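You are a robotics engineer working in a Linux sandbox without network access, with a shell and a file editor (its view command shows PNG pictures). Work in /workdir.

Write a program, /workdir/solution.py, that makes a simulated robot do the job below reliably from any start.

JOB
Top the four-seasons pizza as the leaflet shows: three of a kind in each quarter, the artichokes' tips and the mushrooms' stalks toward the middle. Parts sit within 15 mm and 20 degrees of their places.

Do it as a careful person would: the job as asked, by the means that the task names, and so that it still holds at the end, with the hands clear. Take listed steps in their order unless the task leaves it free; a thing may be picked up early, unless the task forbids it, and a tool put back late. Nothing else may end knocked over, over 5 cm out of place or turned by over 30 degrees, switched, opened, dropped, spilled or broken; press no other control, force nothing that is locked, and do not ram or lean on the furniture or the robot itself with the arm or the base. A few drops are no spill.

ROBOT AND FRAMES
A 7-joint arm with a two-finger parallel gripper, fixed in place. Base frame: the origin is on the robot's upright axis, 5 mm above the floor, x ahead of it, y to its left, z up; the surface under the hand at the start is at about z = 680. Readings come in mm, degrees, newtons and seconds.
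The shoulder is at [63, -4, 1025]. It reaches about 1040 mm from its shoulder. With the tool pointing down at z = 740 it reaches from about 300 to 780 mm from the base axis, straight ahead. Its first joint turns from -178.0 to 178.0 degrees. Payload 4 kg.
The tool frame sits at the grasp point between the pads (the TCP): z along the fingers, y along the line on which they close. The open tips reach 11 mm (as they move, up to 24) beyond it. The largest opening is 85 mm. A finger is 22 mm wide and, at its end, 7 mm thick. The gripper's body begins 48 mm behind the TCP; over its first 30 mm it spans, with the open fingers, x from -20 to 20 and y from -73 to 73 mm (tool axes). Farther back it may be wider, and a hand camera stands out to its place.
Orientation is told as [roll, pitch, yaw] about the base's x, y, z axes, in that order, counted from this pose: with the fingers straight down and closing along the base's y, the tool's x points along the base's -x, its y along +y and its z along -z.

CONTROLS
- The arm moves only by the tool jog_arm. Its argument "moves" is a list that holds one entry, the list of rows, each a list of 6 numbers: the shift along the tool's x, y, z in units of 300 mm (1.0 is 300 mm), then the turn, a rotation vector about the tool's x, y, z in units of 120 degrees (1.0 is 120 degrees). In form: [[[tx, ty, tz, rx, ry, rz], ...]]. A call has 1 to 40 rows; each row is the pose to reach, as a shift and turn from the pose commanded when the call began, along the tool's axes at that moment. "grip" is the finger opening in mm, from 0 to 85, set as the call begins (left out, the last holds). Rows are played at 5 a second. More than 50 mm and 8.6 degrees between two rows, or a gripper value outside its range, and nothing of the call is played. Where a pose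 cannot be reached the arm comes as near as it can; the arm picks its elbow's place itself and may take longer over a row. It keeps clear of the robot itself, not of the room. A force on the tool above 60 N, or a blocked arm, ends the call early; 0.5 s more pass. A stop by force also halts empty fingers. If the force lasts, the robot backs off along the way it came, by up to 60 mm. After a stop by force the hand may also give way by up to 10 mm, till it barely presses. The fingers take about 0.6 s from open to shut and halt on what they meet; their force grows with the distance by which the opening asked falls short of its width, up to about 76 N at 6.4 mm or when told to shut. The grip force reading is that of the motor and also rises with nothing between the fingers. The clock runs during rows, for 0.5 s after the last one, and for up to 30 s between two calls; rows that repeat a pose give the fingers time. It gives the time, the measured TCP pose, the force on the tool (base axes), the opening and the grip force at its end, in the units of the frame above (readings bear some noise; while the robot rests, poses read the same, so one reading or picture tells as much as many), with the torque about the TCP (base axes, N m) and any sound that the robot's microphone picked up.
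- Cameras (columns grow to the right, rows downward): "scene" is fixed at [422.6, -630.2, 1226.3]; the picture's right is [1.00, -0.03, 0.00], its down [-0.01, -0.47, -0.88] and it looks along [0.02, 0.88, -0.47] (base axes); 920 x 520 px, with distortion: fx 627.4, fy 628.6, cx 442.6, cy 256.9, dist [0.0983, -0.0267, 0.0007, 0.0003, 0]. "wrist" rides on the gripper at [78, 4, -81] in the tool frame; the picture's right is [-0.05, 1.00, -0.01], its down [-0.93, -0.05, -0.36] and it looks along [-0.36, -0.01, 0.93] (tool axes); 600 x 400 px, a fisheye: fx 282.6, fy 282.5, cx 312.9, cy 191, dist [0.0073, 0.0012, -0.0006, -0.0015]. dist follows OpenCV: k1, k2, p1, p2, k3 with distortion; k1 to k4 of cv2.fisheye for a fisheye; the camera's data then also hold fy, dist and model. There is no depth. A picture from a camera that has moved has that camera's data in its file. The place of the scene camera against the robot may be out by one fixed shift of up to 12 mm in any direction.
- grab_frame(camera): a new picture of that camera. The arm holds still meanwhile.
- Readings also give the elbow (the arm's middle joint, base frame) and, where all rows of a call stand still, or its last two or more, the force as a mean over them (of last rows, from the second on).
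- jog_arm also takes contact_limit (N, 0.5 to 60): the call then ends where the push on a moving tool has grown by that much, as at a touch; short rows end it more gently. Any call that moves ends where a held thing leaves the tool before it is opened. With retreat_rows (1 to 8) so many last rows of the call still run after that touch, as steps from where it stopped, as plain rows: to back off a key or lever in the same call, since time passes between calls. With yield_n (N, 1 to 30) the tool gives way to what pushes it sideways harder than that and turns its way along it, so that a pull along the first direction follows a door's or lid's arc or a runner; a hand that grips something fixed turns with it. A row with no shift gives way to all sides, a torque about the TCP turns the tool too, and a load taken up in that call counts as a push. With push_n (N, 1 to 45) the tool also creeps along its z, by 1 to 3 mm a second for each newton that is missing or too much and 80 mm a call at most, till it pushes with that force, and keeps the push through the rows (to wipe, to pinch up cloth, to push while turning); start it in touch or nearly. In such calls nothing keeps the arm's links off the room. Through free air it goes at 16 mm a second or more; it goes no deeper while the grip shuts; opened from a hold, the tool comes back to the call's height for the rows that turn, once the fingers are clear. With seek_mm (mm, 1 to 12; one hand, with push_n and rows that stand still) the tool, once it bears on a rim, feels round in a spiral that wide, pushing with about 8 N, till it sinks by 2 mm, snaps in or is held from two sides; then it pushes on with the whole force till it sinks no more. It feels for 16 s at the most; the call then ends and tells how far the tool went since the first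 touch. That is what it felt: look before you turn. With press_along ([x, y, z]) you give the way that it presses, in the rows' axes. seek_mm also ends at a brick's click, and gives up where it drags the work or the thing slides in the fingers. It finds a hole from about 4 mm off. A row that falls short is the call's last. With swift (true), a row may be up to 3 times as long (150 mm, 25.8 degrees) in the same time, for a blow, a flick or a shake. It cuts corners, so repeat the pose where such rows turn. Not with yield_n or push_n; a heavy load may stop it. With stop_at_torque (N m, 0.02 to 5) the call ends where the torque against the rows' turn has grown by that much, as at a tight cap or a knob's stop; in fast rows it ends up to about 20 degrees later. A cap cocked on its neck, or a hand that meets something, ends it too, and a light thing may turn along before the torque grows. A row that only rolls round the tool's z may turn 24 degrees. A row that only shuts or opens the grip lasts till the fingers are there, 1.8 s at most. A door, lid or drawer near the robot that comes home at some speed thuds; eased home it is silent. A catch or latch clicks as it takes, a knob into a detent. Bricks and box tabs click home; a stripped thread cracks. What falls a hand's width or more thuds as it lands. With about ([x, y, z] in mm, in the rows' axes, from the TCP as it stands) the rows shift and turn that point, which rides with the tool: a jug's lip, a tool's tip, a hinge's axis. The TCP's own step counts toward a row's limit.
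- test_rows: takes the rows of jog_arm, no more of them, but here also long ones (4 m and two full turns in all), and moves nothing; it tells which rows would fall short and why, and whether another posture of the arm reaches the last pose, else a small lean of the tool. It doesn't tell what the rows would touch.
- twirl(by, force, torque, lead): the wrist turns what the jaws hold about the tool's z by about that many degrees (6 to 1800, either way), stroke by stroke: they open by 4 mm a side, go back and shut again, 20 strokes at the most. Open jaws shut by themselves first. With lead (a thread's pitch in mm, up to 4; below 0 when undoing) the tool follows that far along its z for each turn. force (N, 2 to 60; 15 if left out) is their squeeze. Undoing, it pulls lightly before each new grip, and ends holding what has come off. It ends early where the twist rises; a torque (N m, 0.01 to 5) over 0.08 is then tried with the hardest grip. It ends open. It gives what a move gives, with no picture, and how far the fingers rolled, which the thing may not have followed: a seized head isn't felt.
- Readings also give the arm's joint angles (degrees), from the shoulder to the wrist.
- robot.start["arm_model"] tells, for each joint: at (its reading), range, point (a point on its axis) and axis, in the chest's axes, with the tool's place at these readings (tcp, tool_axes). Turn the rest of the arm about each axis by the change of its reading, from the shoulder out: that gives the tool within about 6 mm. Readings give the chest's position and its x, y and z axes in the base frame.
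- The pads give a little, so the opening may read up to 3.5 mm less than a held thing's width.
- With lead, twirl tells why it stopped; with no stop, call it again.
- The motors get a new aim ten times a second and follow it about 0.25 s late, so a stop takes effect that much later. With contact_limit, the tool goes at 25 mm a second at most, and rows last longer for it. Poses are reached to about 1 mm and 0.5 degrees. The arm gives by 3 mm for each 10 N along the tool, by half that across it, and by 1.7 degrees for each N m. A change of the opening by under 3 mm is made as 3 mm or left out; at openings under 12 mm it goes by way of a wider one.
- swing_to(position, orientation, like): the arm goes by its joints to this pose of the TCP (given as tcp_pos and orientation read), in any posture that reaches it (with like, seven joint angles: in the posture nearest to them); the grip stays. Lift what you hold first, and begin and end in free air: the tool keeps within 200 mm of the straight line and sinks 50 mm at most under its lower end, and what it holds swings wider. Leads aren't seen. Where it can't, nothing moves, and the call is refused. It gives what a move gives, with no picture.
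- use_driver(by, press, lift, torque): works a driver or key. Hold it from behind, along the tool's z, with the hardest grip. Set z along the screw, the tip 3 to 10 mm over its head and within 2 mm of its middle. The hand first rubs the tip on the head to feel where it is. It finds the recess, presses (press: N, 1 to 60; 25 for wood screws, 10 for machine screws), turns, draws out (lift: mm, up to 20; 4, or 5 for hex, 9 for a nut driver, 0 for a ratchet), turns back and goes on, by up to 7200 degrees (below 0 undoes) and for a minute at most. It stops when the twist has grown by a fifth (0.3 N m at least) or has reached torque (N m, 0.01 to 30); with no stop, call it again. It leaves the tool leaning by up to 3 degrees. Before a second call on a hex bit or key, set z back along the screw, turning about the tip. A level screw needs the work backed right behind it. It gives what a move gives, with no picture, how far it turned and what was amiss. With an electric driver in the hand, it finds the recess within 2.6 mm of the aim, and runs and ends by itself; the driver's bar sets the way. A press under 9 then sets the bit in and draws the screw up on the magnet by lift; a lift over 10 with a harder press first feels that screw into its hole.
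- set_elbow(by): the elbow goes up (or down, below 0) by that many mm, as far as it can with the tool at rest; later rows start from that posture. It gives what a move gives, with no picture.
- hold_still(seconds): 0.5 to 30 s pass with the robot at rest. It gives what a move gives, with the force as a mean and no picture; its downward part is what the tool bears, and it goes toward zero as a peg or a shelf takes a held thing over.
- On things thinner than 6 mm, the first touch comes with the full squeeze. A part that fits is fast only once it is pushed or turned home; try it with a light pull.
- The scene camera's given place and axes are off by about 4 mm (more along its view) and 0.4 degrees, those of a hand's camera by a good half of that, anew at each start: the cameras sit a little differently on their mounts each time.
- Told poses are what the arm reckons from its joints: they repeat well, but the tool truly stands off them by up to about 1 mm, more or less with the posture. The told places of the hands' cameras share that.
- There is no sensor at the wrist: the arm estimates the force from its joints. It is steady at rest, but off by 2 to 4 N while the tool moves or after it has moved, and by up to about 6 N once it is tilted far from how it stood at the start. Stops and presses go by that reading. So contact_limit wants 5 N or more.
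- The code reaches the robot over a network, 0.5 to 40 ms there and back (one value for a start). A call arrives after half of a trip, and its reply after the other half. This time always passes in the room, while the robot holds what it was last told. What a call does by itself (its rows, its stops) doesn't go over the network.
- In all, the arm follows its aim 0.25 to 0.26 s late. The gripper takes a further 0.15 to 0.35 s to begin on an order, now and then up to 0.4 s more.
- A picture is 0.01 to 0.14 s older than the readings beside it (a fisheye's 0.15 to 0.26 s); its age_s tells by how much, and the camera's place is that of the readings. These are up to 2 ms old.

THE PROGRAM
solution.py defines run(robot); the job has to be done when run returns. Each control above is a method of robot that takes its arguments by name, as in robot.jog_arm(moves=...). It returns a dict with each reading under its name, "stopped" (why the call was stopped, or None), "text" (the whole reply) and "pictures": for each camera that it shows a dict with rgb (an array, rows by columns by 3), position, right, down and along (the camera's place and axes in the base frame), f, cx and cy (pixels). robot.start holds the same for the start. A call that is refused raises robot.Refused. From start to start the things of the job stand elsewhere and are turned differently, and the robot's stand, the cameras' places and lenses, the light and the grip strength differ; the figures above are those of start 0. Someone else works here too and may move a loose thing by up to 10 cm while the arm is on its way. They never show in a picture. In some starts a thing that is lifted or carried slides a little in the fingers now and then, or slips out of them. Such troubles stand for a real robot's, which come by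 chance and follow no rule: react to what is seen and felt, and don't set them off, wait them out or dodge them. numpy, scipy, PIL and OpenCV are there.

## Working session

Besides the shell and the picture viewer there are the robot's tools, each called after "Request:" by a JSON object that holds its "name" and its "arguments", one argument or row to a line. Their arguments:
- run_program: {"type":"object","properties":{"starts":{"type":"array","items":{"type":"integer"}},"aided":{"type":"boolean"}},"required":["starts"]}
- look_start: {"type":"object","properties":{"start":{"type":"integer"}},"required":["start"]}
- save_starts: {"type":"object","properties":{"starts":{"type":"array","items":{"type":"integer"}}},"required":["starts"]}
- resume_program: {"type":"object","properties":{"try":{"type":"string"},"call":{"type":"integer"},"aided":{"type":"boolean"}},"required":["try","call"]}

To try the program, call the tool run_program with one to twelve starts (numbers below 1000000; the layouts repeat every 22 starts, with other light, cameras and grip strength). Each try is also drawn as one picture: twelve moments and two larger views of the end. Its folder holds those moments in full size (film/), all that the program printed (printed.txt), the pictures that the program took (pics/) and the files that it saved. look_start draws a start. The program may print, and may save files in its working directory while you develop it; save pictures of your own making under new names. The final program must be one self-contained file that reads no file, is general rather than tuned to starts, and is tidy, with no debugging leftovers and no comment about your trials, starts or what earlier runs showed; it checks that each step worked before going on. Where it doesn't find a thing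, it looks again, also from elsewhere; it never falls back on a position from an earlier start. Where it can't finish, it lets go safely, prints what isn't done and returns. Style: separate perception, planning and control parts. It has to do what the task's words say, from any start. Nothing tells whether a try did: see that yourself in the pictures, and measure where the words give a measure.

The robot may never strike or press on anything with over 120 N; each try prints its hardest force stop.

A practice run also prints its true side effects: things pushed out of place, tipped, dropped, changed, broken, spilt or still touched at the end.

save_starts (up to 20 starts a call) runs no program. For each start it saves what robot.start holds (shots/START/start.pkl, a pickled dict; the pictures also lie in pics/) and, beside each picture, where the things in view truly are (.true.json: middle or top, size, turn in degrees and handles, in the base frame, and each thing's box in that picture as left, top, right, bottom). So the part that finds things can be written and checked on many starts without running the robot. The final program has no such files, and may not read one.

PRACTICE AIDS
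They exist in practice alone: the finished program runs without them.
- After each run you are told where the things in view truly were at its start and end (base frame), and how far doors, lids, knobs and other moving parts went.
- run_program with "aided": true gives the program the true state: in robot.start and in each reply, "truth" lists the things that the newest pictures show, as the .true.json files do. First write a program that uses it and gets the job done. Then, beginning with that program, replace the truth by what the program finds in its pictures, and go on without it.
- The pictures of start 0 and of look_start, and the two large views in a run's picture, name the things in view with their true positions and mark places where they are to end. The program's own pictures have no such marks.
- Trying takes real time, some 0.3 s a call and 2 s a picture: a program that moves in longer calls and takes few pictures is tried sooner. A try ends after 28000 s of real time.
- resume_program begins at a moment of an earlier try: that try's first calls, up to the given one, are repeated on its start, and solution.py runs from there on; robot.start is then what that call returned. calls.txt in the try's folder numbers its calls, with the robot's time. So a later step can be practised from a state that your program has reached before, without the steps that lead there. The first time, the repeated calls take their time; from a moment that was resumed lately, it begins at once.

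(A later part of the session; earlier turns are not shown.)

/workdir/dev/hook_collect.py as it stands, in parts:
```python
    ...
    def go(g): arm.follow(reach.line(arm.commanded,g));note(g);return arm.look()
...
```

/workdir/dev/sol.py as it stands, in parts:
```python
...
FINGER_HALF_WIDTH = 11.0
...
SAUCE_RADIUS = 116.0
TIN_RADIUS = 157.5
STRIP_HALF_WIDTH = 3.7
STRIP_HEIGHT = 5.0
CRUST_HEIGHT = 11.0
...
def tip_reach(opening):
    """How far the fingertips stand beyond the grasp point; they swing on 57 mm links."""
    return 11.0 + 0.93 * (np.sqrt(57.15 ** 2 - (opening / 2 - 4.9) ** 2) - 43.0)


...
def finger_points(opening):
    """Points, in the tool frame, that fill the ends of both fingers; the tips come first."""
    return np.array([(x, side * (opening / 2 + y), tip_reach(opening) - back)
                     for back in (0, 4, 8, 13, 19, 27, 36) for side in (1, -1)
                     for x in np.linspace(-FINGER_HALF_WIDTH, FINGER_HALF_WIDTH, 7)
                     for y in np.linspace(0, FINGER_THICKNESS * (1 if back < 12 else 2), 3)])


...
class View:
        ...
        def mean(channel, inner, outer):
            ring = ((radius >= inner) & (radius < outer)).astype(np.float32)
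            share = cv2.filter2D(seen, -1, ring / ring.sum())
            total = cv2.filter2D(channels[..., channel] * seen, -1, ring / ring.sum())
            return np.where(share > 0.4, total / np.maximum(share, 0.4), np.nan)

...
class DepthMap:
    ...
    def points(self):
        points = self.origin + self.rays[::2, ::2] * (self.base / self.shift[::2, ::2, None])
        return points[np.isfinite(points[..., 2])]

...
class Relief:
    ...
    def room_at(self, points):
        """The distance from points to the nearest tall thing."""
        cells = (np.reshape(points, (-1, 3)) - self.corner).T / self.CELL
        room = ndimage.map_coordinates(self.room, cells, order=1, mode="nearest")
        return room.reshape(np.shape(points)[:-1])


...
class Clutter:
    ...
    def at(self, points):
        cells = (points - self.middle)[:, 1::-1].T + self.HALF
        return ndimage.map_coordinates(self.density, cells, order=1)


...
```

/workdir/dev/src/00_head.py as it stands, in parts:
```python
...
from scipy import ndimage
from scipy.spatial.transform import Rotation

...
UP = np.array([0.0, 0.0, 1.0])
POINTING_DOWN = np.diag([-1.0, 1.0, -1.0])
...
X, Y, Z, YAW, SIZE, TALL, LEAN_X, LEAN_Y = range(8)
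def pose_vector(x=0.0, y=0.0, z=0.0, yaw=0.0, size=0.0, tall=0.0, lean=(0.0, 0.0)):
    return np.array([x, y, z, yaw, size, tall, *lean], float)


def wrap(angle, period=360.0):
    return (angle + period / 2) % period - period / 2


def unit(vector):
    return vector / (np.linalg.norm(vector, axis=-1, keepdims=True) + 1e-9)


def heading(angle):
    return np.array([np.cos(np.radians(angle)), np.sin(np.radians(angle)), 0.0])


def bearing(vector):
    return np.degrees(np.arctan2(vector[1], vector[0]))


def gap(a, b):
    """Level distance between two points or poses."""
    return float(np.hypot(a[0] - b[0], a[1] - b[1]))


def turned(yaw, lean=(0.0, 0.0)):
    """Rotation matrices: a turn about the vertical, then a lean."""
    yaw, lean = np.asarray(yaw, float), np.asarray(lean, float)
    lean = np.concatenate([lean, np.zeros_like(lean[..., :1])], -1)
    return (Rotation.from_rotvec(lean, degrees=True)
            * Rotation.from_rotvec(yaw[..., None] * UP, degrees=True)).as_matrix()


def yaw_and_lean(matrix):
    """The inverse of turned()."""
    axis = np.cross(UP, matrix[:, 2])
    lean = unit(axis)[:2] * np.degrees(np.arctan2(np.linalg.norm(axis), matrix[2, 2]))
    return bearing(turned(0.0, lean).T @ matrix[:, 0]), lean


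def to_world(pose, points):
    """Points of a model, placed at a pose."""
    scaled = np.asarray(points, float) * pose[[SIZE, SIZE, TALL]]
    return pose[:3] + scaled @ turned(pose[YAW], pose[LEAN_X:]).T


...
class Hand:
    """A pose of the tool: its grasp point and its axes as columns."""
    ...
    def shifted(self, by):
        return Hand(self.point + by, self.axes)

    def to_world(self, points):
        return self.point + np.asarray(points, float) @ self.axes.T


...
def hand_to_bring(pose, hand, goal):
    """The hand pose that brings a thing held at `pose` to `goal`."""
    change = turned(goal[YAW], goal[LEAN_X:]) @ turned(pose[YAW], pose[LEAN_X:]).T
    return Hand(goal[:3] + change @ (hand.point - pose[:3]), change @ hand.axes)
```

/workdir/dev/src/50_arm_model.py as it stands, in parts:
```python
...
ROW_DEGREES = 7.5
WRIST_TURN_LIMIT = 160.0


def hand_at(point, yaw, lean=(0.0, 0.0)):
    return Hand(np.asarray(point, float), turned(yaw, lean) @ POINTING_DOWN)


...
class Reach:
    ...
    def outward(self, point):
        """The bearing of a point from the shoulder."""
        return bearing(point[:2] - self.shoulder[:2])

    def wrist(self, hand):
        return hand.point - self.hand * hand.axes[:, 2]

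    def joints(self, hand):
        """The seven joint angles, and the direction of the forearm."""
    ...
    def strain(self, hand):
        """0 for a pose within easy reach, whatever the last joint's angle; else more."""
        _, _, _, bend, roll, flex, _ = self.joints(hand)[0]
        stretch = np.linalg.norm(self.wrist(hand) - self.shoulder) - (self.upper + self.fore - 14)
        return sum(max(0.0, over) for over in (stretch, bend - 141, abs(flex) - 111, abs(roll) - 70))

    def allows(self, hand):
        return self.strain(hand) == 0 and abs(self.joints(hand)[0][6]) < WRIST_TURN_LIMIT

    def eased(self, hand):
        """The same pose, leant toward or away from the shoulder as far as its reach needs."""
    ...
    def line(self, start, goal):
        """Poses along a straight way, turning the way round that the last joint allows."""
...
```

View /workdir/view/a.jpg

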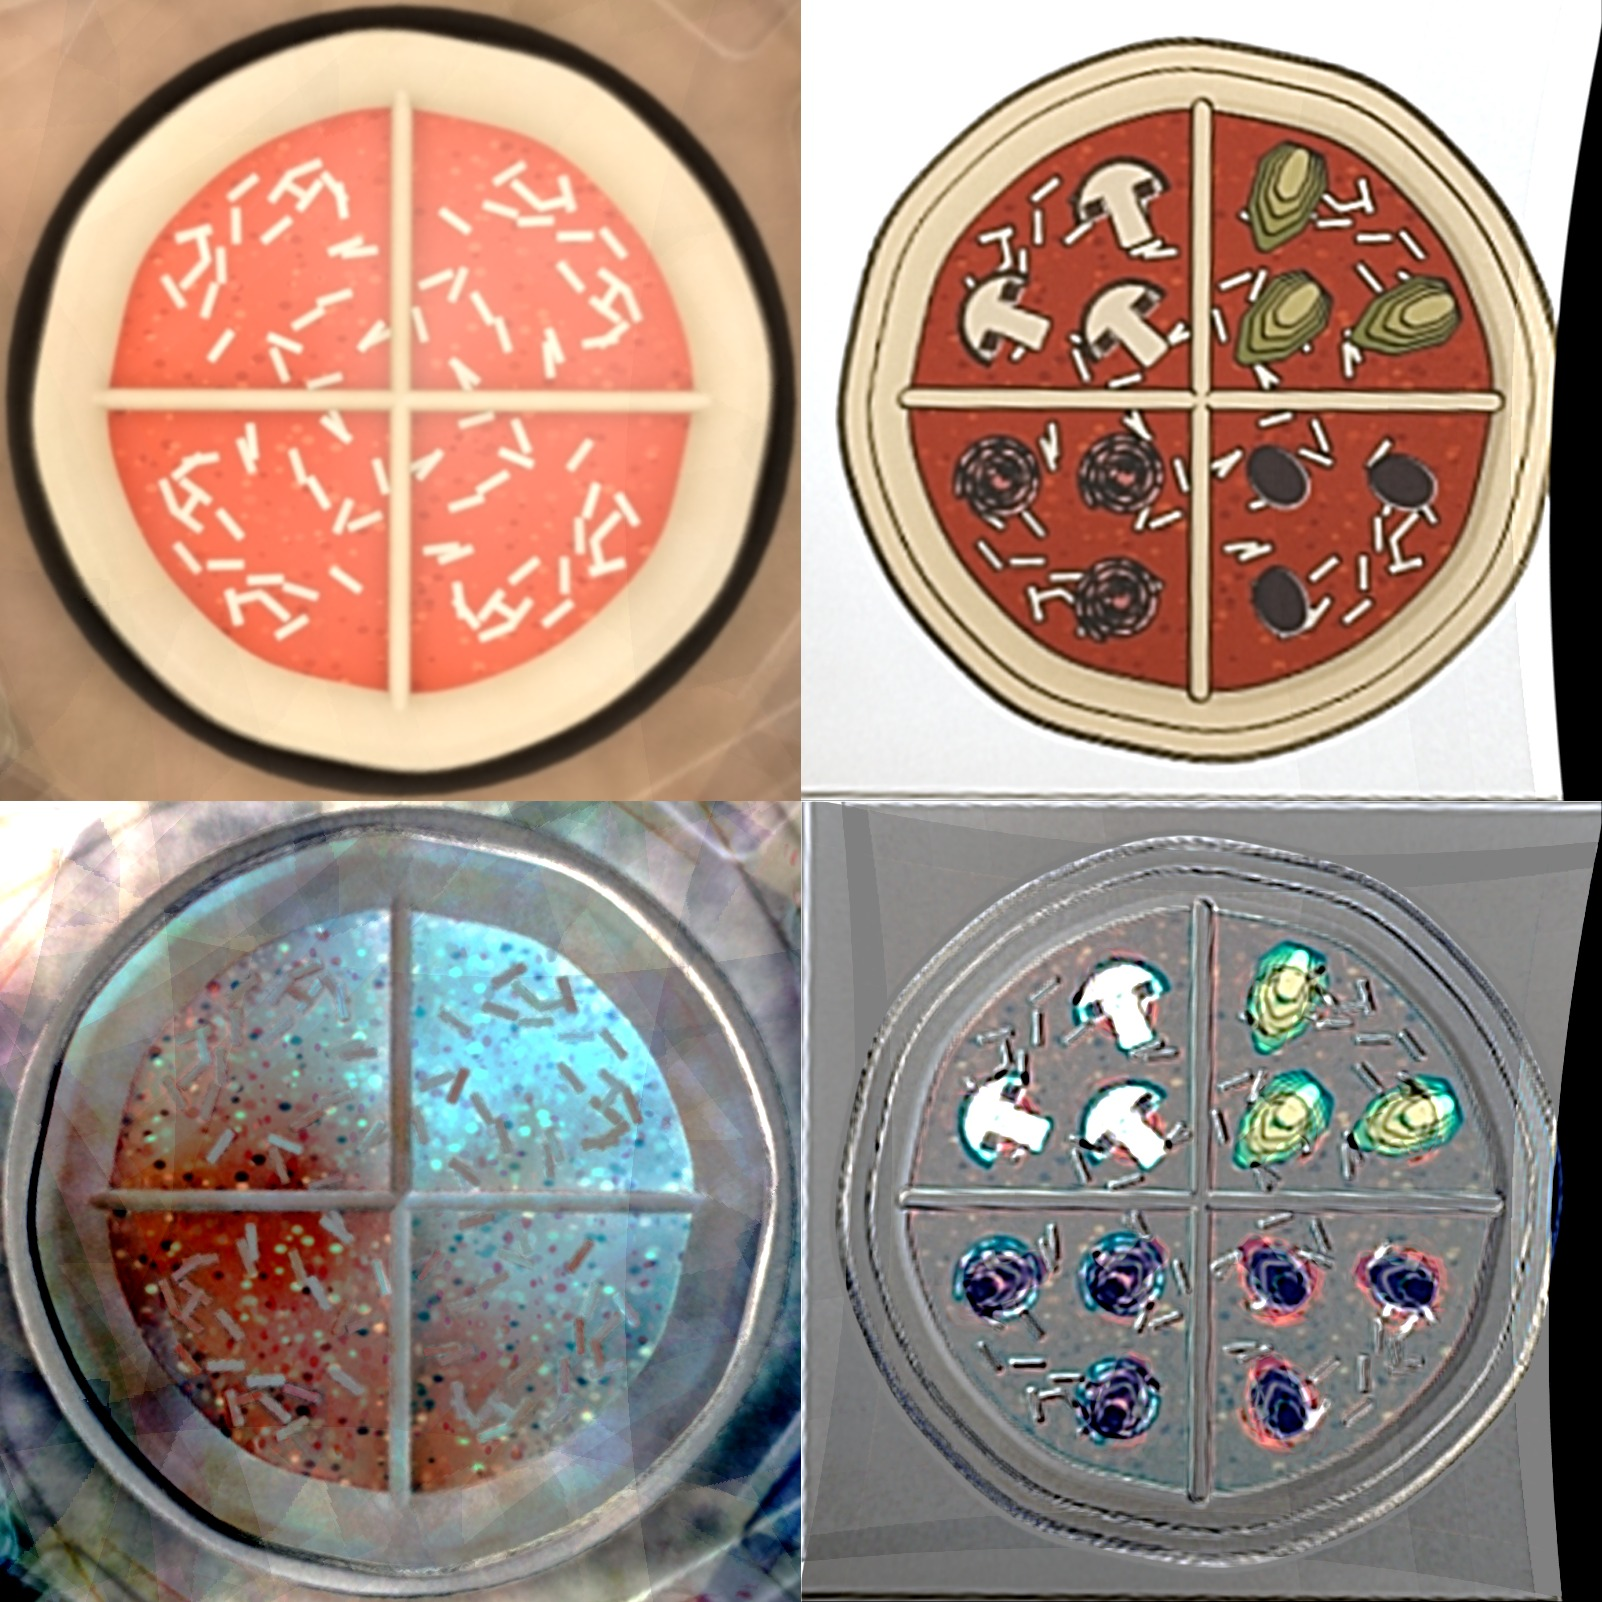

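```bash
cd /workdir
cat > dev/src/55_space.py <<'E'
class Space:
    """Where the hand can be and go among the things on the table."""
    MARGIN = 20.0           # Kept from tall things wherever that is possible.
    TRAVEL_HEIGHT = 72.0    # Of the grasp point over the table.

    def __init__(self, reach, view):
        self.reach, self.relief = reach, None
        self.mount = view.hand.axes.T @ (view.position - view.hand.point)
        self.sight = view.hand.axes.T @ view.axes @ unit(np.array([0.0, -0.22, 1.0]))
        fingers = [(0, side * y, z, radius) for side in (1, -1)
                   for y, z, radius in ((26, 6, 20), (36, -32, 28))]
        body = [(0, 44, -72, 32), (0, -44, -72, 32), (*self.mount + (0, 0, -14), 34),
                (-24, 0, -115, 38), (25, 0, -115, 42), *((0, 0, -z, 50) for z in range(160, 320, 50))]
        self.balls = np.array(fingers + body, float)
        self.body = slice(len(fingers), None)

    def room(self, hand):
        """The least distance of the hand and the forearm from what is on the table."""
        if self.relief is None:
            return np.inf
        forearm = self.reach.wrist(hand) - np.outer((60, 140, 220), self.reach.joints(hand)[1])
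        middles = np.r_[hand.to_world(self.balls[:, :3]), forearm]
        radii = np.r_[self.balls[:, 3], 60, 60, 60]
        over_dishes = (middles[:, 2] - radii)[self.body] - self.relief.table - 25
        return min((self.relief.room_at(middles) - radii).min(), over_dishes.min())

    def viewpoints(self, target, distance, offsets, near, toward=None):
        """Hand poses, at level offsets from one another, whose camera shows a target.

        The camera looks nearly straight down, or from the direction `toward` if given.
        """
        out = self.reach.outward(target)
        usual_yaw = yaw_and_lean(near.axes @ POINTING_DOWN)[0] + out - self.reach.outward(near.point)
        slants = [(abs(angle), angle * heading(out + 90)[:2]) for angle in range(-48, 49, 8)]
        if toward is not None:
            slants = [(abs(angle - 20), angle * unit(np.cross(UP, toward))[:2]) for angle in (10, 20, 30)]
        options = sorted(itertools.product(range(-180, 180, 30), slants),
                         key=lambda option: abs(option[0]) + 8 * option[1][0])
        best, most_room = None, 0.0
        for turn, (_, lean) in options:
            axes = turned(usual_yaw + turn, lean) @ POINTING_DOWN
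            back = -axes @ self.sight if toward is None else toward
            if -back @ axes @ self.sight < 0.85 or abs(-back @ axes[:, 0] - self.sight[0]) > 0.15:
                continue
            camera = target[:3] + distance * back
            hands = [Hand(camera + axes @ (np.r_[offset, 0] - self.mount), axes) for offset in offsets]
            if all(self.reach.allows(hand) for hand in hands):
                room = min(self.room(hand) for hand in hands)
                if room > self.MARGIN:
                    return hands
                if room > most_room:
                    best, most_room = hands, room
        return best

    def survey(self, pizza, side):
        """Two rows of poses, high over the table, whose pictures cover all within reach."""
        out = self.reach.outward(pizza)
        rows = []
        for ahead, way in ((-30, -1), (170, 1)):
            rows.append([])
            for aside in np.arange(-495, 496, 55) * way:
                camera = pizza[:3] + SURVEY_HEIGHT * UP + aside * heading(out + 90) + ahead * heading(out)
                direction = self.reach.outward(camera)
                camera -= heading(direction) * max(0, gap(camera, self.reach.shoulder) - 660)
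                rows[-1].append(self.looking_down(camera, out + wrap(direction - out) / 2 - 90 * side))
        return rows

    def looking_down(self, camera, yaw):
        """The hand pose that has the camera at a point, with the table below well in view."""
        hand = hand_at(camera, yaw, 12 * heading(yaw + 90)[:2])
        for _ in range(3):
            hand = self.reach.eased(Hand(camera - hand.axes @ self.mount, hand.axes))
        return hand

    def route(self, start, goal):
        """Poses up, across and down to a goal: the shortest way with room, else the widest."""
        wanted = min(self.MARGIN, self.room(start) - 2, self.room(goal) - 2)
        detours = [None] + [(end, distance * heading(angle)) for end in (0, 1)
                            for distance in (100, 200) for angle in range(0, 360, 45)]

        def length(option):
            rise, detour = option
            via = start.point if detour is None else (start, goal)[detour[0]].point + detour[1]
            return 3 * rise + gap(start.point, via) + gap(via, goal.point) + 100 * bool(detour)

        best, most_room = None, min(0.0, wanted) - 10
        for rise, detour in sorted(itertools.product((0, 50, 120, 200, 300), detours), key=length):
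            stops = [start, *self._stops(start, goal, rise, detour), goal]
            path = [hand for a, b in zip(stops, stops[1:]) for hand in self.reach.line(a, b)]
            if all(self.reach.allows(hand, slack=8) for hand in path):
                room = min((self.room(hand) for hand in path), default=np.inf)
                if room >= wanted:
                    return path
                if room > most_room:
                    best, most_room = path, room
        return best

    def _stops(self, start, goal, rise, detour):
        level = self.relief.table + self.TRAVEL_HEIGHT + rise if self.relief else -np.inf
        ends = [self.reach.eased(hand.shifted(UP * max(0, level - hand.point[Z])))
                for hand in (start, goal)]
        if detour is None:
            return ends
        via = ends[detour[0]].point + detour[1]
        turns = [turned(self.reach.outward(via) - self.reach.outward(end.point)) for end in ends]
        middle = [self.reach.eased(Hand(via, turn @ end.axes)) for turn, end in zip(turns, ends)]
        return [ends[0], *middle, ends[1]]


E
cat > dev/src/60_transfer.py <<'E'
@dataclass(eq=False)
class Place:
    """Where a topping belongs, in the frame of the pizza."""
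    kind: Kind
    spot: np.ndarray

    def pose(self, pizza, part):
        return pose_vector(*to_world(pizza, self.spot), pizza[YAW] + bearing(-self.spot),
                           part.pose[SIZE], part.pose[TALL])

    def errors(self, pizza, part):
        """How far a part is from sitting here: a distance and an angle."""
        goal = self.pose(pizza, part)
        turn = wrap(part.pose[YAW] - goal[YAW], self.kind.period)
        return np.linalg.norm(part.pose[:3] - goal[:3]), np.linalg.norm([turn, *part.pose[LEAN_X:]])

    def holds(self, pizza, part, tolerance):
        return part.kind is self.kind and np.less(self.errors(pizza, part), tolerance).all()


@dataclass
class Transfer:
    """A way to take a part and to set it down."""
    grasp: Hand
    opening: float
    goal: np.ndarray
    cost: float


def span(part, direction):
    """The middle between the fingers' contacts on a part, at its foot, and its width."""
    outline = to_world(part.pose, part.kind.footprint)
    along = outline @ direction
    middle = (outline[along > along.max() - 1.5].mean(0) + outline[along < along.min() + 1.5].mean(0)) / 2
    return middle + direction * ((along.max() + along.min()) / 2 - middle @ direction), np.ptp(along)


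def grasp_pose(part, angle, pitch):
    """The hand round a part, closing at an angle to it and pitched about that line."""
    frame = turned(part.pose[YAW], part.pose[LEAN_X:])
    axes = frame @ turned(angle - 90, pitch * heading(angle)[:2]) @ POINTING_DOWN
    middle, width = span(part, axes[:, 1])
    slope = axes[:, 0] @ frame[:, 2]
    contact = np.clip(-14 * slope, -6, 6)
    height = part.kind.tip_heights[0] + (FINGER_HALF_WIDTH - abs(contact)) * abs(slope)
    return Hand(middle + height * frame[:, 2] - axes @ (contact, 0, tip_reach(width)), axes), width


def on_pizza(pose, pizza):
    return gap(pose, pizza) < TIN_RADIUS * pizza[SIZE]


def headroom(points, pizza):
    """How far points have to rise to clear the pizza's strips and crust."""
    local = (points - pizza[:3]) @ turned(pizza[YAW])
    into_strip = STRIP_HALF_WIDTH * pizza[SIZE] - np.abs(local[:, :2]).min(1)
    into_crust = np.hypot(local[:, 0], local[:, 1]) - SAUCE_RADIUS * pizza[SIZE]
    heights = np.maximum(STRIP_HEIGHT * np.clip((into_strip + 1.5) / 3, 0, 1),
                         CRUST_HEIGHT * np.clip((into_crust + 1.5) / 9, 0, 1))
    return max(0.0, (heights * pizza[TALL] + 0.7 - local[:, 2]).max())


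def crowding(points, others):
    """A cost for points that come near other toppings."""
    bodies = [to_world(other.pose, other.kind.body) for other in others
              if gap(other.pose, points.mean(0)) < 85]
    if not bodies:
        return 0.0
    return float(np.interp(cdist(points, np.vstack(bodies)).min(), (1.8, 3, 6), (60, 12, 0)))


def plan_transfer(space, part, goal, pizza, others, clutter, blocked):
    """The cheapest way to bring a part to a goal, or None; `blocked` grasps are avoided.

    Where the arm can't turn the part far enough in one go, it is turned as far as it can be.
    """
    for shortfall in (0, 30, -30, 60, -60, 90, -90, 135, -135, 180):
        target = goal + pose_vector(yaw=shortfall)
        options = []
        for (angle, cost), flip, end_turn in itertools.product(
                part.kind.grips, (0, 180), np.arange(0, 360, part.kind.period)):
            for pitch in (0, 10, -10, 18, -18, 26, -26, 34, -34, 42, -42):
                grasp, width = grasp_pose(part, angle + flip, pitch)
                end = target + pose_vector(yaw=end_turn)
                release = hand_to_bring(part.pose, grasp, end)
                hands = [hand.shifted(rise * UP) for hand in (grasp, release) for rise in (0, HOVER)]
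                if not all(space.reach.allows(hand) for hand in hands):
                    continue
                room = min(space.room(hand) for hand in hands)
                if room < -4:
                    continue
                fingers = release.to_world(finger_points(width + LET_GO))
                setting = 2 * headroom(fingers, pizza) + crowding(fingers, others)
                taking, opening = _best_opening(grasp, width, pizza, others, clutter)
                failed = sum(abs(grasp.axes[:, 1] @ hand.axes[:, 1]) > 0.95
                             and gap(grasp.point, hand.point) < 25 for hand in blocked)
                options.append(Transfer(grasp, opening, end, cost + taking + setting + 30 * failed
                                        + 0.3 * abs(pitch) + 1.5 * max(0, space.MARGIN - room)))
        if options:
            return min(options, key=lambda option: option.cost)
    return None


def _best_opening(grasp, width, pizza, others, clutter):
    """The cost of lowering the fingers round a part, and the opening that is best for it."""
    options = []
    for play, cost in ((14, 0), (9, 2), (5.5, 6)):
        fingers = grasp.to_world(finger_points(width + play))
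        if on_pizza(grasp.point, pizza):
            cost += 5 * headroom(fingers, pizza)
        else:
            low = fingers[fingers[:, 2] < fingers[:, 2].min() + 11]
            cost += 40 * np.sort(clutter.at(low))[-len(low) // 6:].mean()
        options.append((cost + crowding(fingers, others), width + play))
    return min(options)


E
python - <<'E'
p='dev/src/50_arm_model.py';s=open(p).read()
s=s.replace('''WRIST_TURN_LIMIT = 160.0
''','''WRIST_TURN_LIMIT = 160.0
SURVEY_HEIGHT = 450.0       # Of the camera over the pizza.
HOVER = 28.0                # Of the hand over where it grips or lets go.
LET_GO = 6.0                # By how much the fingers open beyond a part's width.
''').replace('''    def allows(self, hand):
        return self.strain(hand) == 0 and abs(self.joints(hand)[0][6]) < WRIST_TURN_LIMIT
''','''    def allows(self, hand, slack=0.0):
        return self.strain(hand) <= slack and abs(self.joints(hand)[0][6]) < WRIST_TURN_LIMIT + slack
''')
open(p,'w').write(s)
p='dev/src/00_head.py';s=open(p).read()
s=s.replace('from scipy.spatial.transform','from scipy.spatial.distance import cdist\nfrom scipy.spatial.transform')
open(p,'w').write(s)
E
grep -h -i -E "stopped|leav|touch" runs/006_start0/log.txt runs/006_start0/calls.txt | cut -c1-220 | head; sed -n 1,30p runs/006_start0/log.txt | cut -c1-200; awk 'NR%6==0' runs/008_start4/log.txt | cut -c1-200
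```

```text
go [436 370 708] -> [435.7, 370.4, 718.1] [0.2, 0.0, -89.8] F [-1.2, -1.2, 1.7] w 24.3 7.0 stopped in row 11: the force on the tool changed by as much as was asked; the commanded pose now lies on the row's line, as far a
go [536 370 708] -> [536.7, 369.9, 718.4] [0.1, -0.1, -89.7] F [-1.0, -1.0, 3.8] w 29.4 5.7 stopped in row 14: the force on the tool changed by as much as was asked; the commanded pose now lies on the row's line, as far 
go [436 270 708] -> [436.8, 269.7, 716.2] [-0.1, 0.0, -89.8] F [-0.5, -1.3, 2.6] w 14.7 33.5 stopped in row 15: the force on the tool changed by as much as was asked; the commanded pose now lies on the row's line, as far
go [536 270 708] -> [536.7, 270.6, 715.3] [-0.1, 0.2, -90.0] F [-1.5, 0.2, 2.8] w 24.0 38.6 stopped in row 14: the force on the tool changed by as much as was asked; the commanded pose now lies on the row's line, as far 
go [511 345 708] -> [511.0, 345.4, 714.6] [-0.1, 0.2, -90.0] F [-2.7, -0.2, 2.5] w 0.0 65.8 stopped in row 17: the force on the tool changed by as much as was asked; the commanded pose now lies on the row's line, as far 
# touch [25, 25]
go [486 390 708] -> [486.3, 390.6, 719.1] [-0.1, 0.2, -90.0] F [-0.8, -0.7, 3.2] w 0.0 60.6 stopped in row 14: the force on the tool changed by as much as was asked; the commanded pose now lies on the row's line, as far 
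# touch [0, 70]
go [406 400 708] -> [406.0, 400.4, 724.4] [-0.1, 0.2, -90.0] F [-0.8, -0.6, 2.8] w 0.0 65.6 stopped in row 9: the force on the tool changed by as much as was asked; the commanded pose now lies on the row's line, as far a
# touch [-80, 80]
go [383.6 284.5 880. ] -> [383.5, 284.5, 880.0] [0.0, 0.1, 0.0] F [-1.0, -0.9, 1.7] w 85.1 0.0 None t 0.9 0.64 [] [33.9, 28.3, -10.2, 103.4, 6.4, 48.9, 132.8]
go [486 320 880] -> [485.9, 320.1, 880.0] [0.0, -0.3, -90.1] F [-1.6, -0.8, 1.4] w 85.1 0.1 None t 3.9 1.89 [] [45.3, 39.2, 14.3, 82.6, -10.2, 59.6, 61.1]
go [590 131 880] -> [590.7, 131.6, 879.3] [-0.2, 0.6, -105.9] F [-2.2, 0.9, 0.6] w 85.1 0.0 None t 5.4 1.02 [] [23.4, 40.9, 17.6, 79.8, -13.8, 61.2, 71.0]
pic 1.48 None
go [590. 131. 750.] -> [590.2, 130.1, 749.9] [-0.1, -0.1, -80.1] F [-1.3, -0.4, 0.2] w 42.2 0.0 None t 7.2 1.16 [] [19.3, 51.6, 9.7, 85.1, -10.6, 44.3, 94.3]
# wait {} [590.3, 130.1, 750.0] [-1.3, -0.4, 0.1] 42.2 0.0
go [590.  131.  710.5] -> [589.6, 130.7, 709.6] [-0.1, -0.2, -80.1] F [-0.8, -1.1, 1.4] w 42.2 0.0 None t 10.4 1.41 [] [18.7, 55.7, 8.6, 85.4, -10.8, 39.9, 94.4]
pic 1.2 None
# {'name': 'ham rose', 'centre': [590.0, 131.0, 692.0], 'size': [30.0, 30.0, 15.0], 'yaw': -80.0, 'tilt': 0, 'foot_top_z': [684.0, 699.0]}
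# wait {'grip': 33.0} [589.7, 130.8, 710.6] [-0.7, -1.3, 0.9] 33.6 0.1
# wait {'grip': 30.0} [589.7, 130.8, 710.6] [-0.8, -1.2, 0.9] 30.4 0.0
# wait {'grip': 27.0} [589.7, 130.8, 710.8] [-0.8, -1.2, 1.2] 27.2 2.7
# wait {'grip': 24.0} [589.7, 130.8, 710.9] [-0.7, -1.2, 1.2] 24.3 7.0
go [589.7 130.8 770.9] -> [589.2, 131.4, 770.9] [0.0, -0.1, -80.1] F [-1.6, -0.6, 0.4] w 24.3 7.0 None t 16.6 1.34 [] [19.9, 49.5, 10.5, 84.9, -10.8, 46.6, 94.3]
# wait {} [589.4, 131.1, 770.1] [-1.6, -0.9, 0.6] 24.3 6.4
pic 0.84 None
# {'name': 'ham rose', 'centre': [589.0, 131.0, 751.0], 'size': [30.0, 30.0, 15.0], 'yaw': -79.0, 'tilt': 0, 'foot_top_z': [743.0, 759.0]}
go [436 370 760] -> [436.4, 370.0, 759.3] [0.3, -0.1, -89.9] F [0.4, -0.7, 2.8] w 24.3 6.6 None t 19.6 2.19 [] [53.5, 49.2, 15.1, 89.6, -16.2, 43.1, 58.5]
# wait {} [436.4, 369.7, 759.4] [0.0, -0.5, 2.8] 24.3 6.4
pic 1.13 None
# {'name': 'ham rose', 'centre': [437.0, 370.0, 740.0], 'size': [30.0, 30.0, 15.0], 'yaw': -89.0, 'tilt': 0, 'foot_top_z': [732.0, 748.0]}
go [436 370 727] -> [436.3, 370.6, 727.4] [0.3, 0.0, -89.7] F [-1.6, -0.8, 1.5] w 24.3 6.7 None t 21.4 0.7 [] [52.6, 52.4, 13.6, 90.0, -16.8, 39.3, 59.1]
# wait {} [435.9, 370.1, 727.3] [-1.6, -0.9, 1.4] 24.3 7.1
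go [436 370 708] -> [435.7, 370.4, 718.1] [0.2, 0.0, -89.8] F [-1.2, -1.2, 1.7] w 24.3 7.0 stopped in row 11: the force on the tool changed by as much as was asked; the commanded pose now lies on the 
# wait {} [435.7, 370.4, 718.1] [-1.2, -1.2, 1.4] 24.3 6.3
# wait {'grip': 36.0} [435.7, 370.4, 718.1] [-1.1, -1.2, 1.5] 35.5 0.0
go [435.7 370.4 798.1] -> [435.7, 369.3, 797.8] [0.3, 0.1, -89.8] F [-1.5, -1.4, 0.8] w 35.5 0.1 None t 28.8 0.67 [] [53.2, 45.2, 14.7, 88.8, -13.9, 47.5, 57.0]
# wait {} [435.9, 369.7, 797.4] [-1.9, -1.3, 1.0] 35.5 0.0
pic 0.77 None
# {'name': 'ham rose', 'centre': [436.0, 371.0, 699.0], 'size': [30.0, 30.0, 15.0], 'yaw': -89.0, 'tilt': 0, 'foot_top_z': [691.0, 706.0]}
[-0.4  0.  -0.5] [-0.1  0.   0.2] [ 88.3  45.9 -10.9  33.3  -3.9  98.4  75. ] [ 91.  45.   0.  34. -12.  99.  78.] None
[-0.  -0.1  0.3] [0.1 0.2 0.1] [54.7 24.8 -4.6 69.9 -9.8 86.9 97.8] [ 58.  25.   0.  70. -12.  87.  99.] None
[ 0.1 -0.1  0.2] [ 0.   0.1 -0.1] [ 23.8  37.5   3.7  48.2 -13.   99.5 114.9] [ 22.  38.   0.  48. -11.  99. 114.] None
[-0.4  0.6  0.3] [-0.1 -0.1  0.1] [ 14.4  47.4   4.5  29.3 -16.6  85.6 121.1] [ 13.  47.   0.  29. -13.  85. 120.] None
[-0.6  0.3 -0.1] [-0.1 -0.1  0.2] [ 35.9  47.5   4.4  29.7 -16.8  89.  109.9] [ 35.  48.   0.  30. -13.  89. 109.] None
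[-0.2 -0.3  0.6] [-0.   0.1 -0. ] [ 62.   47.7   0.4  29.4 -13.3  93.9  93.9] [ 62.  48.   0.  29. -13.  94.  94.] None
[ 0.1  0.2 -0.1] [-0.2 -0.2  0.2] [ 85.2  50.7   1.   22.9 -13.4 102.9  80.4] [ 85.  50.   0.  24. -12. 102.  80.] None
```

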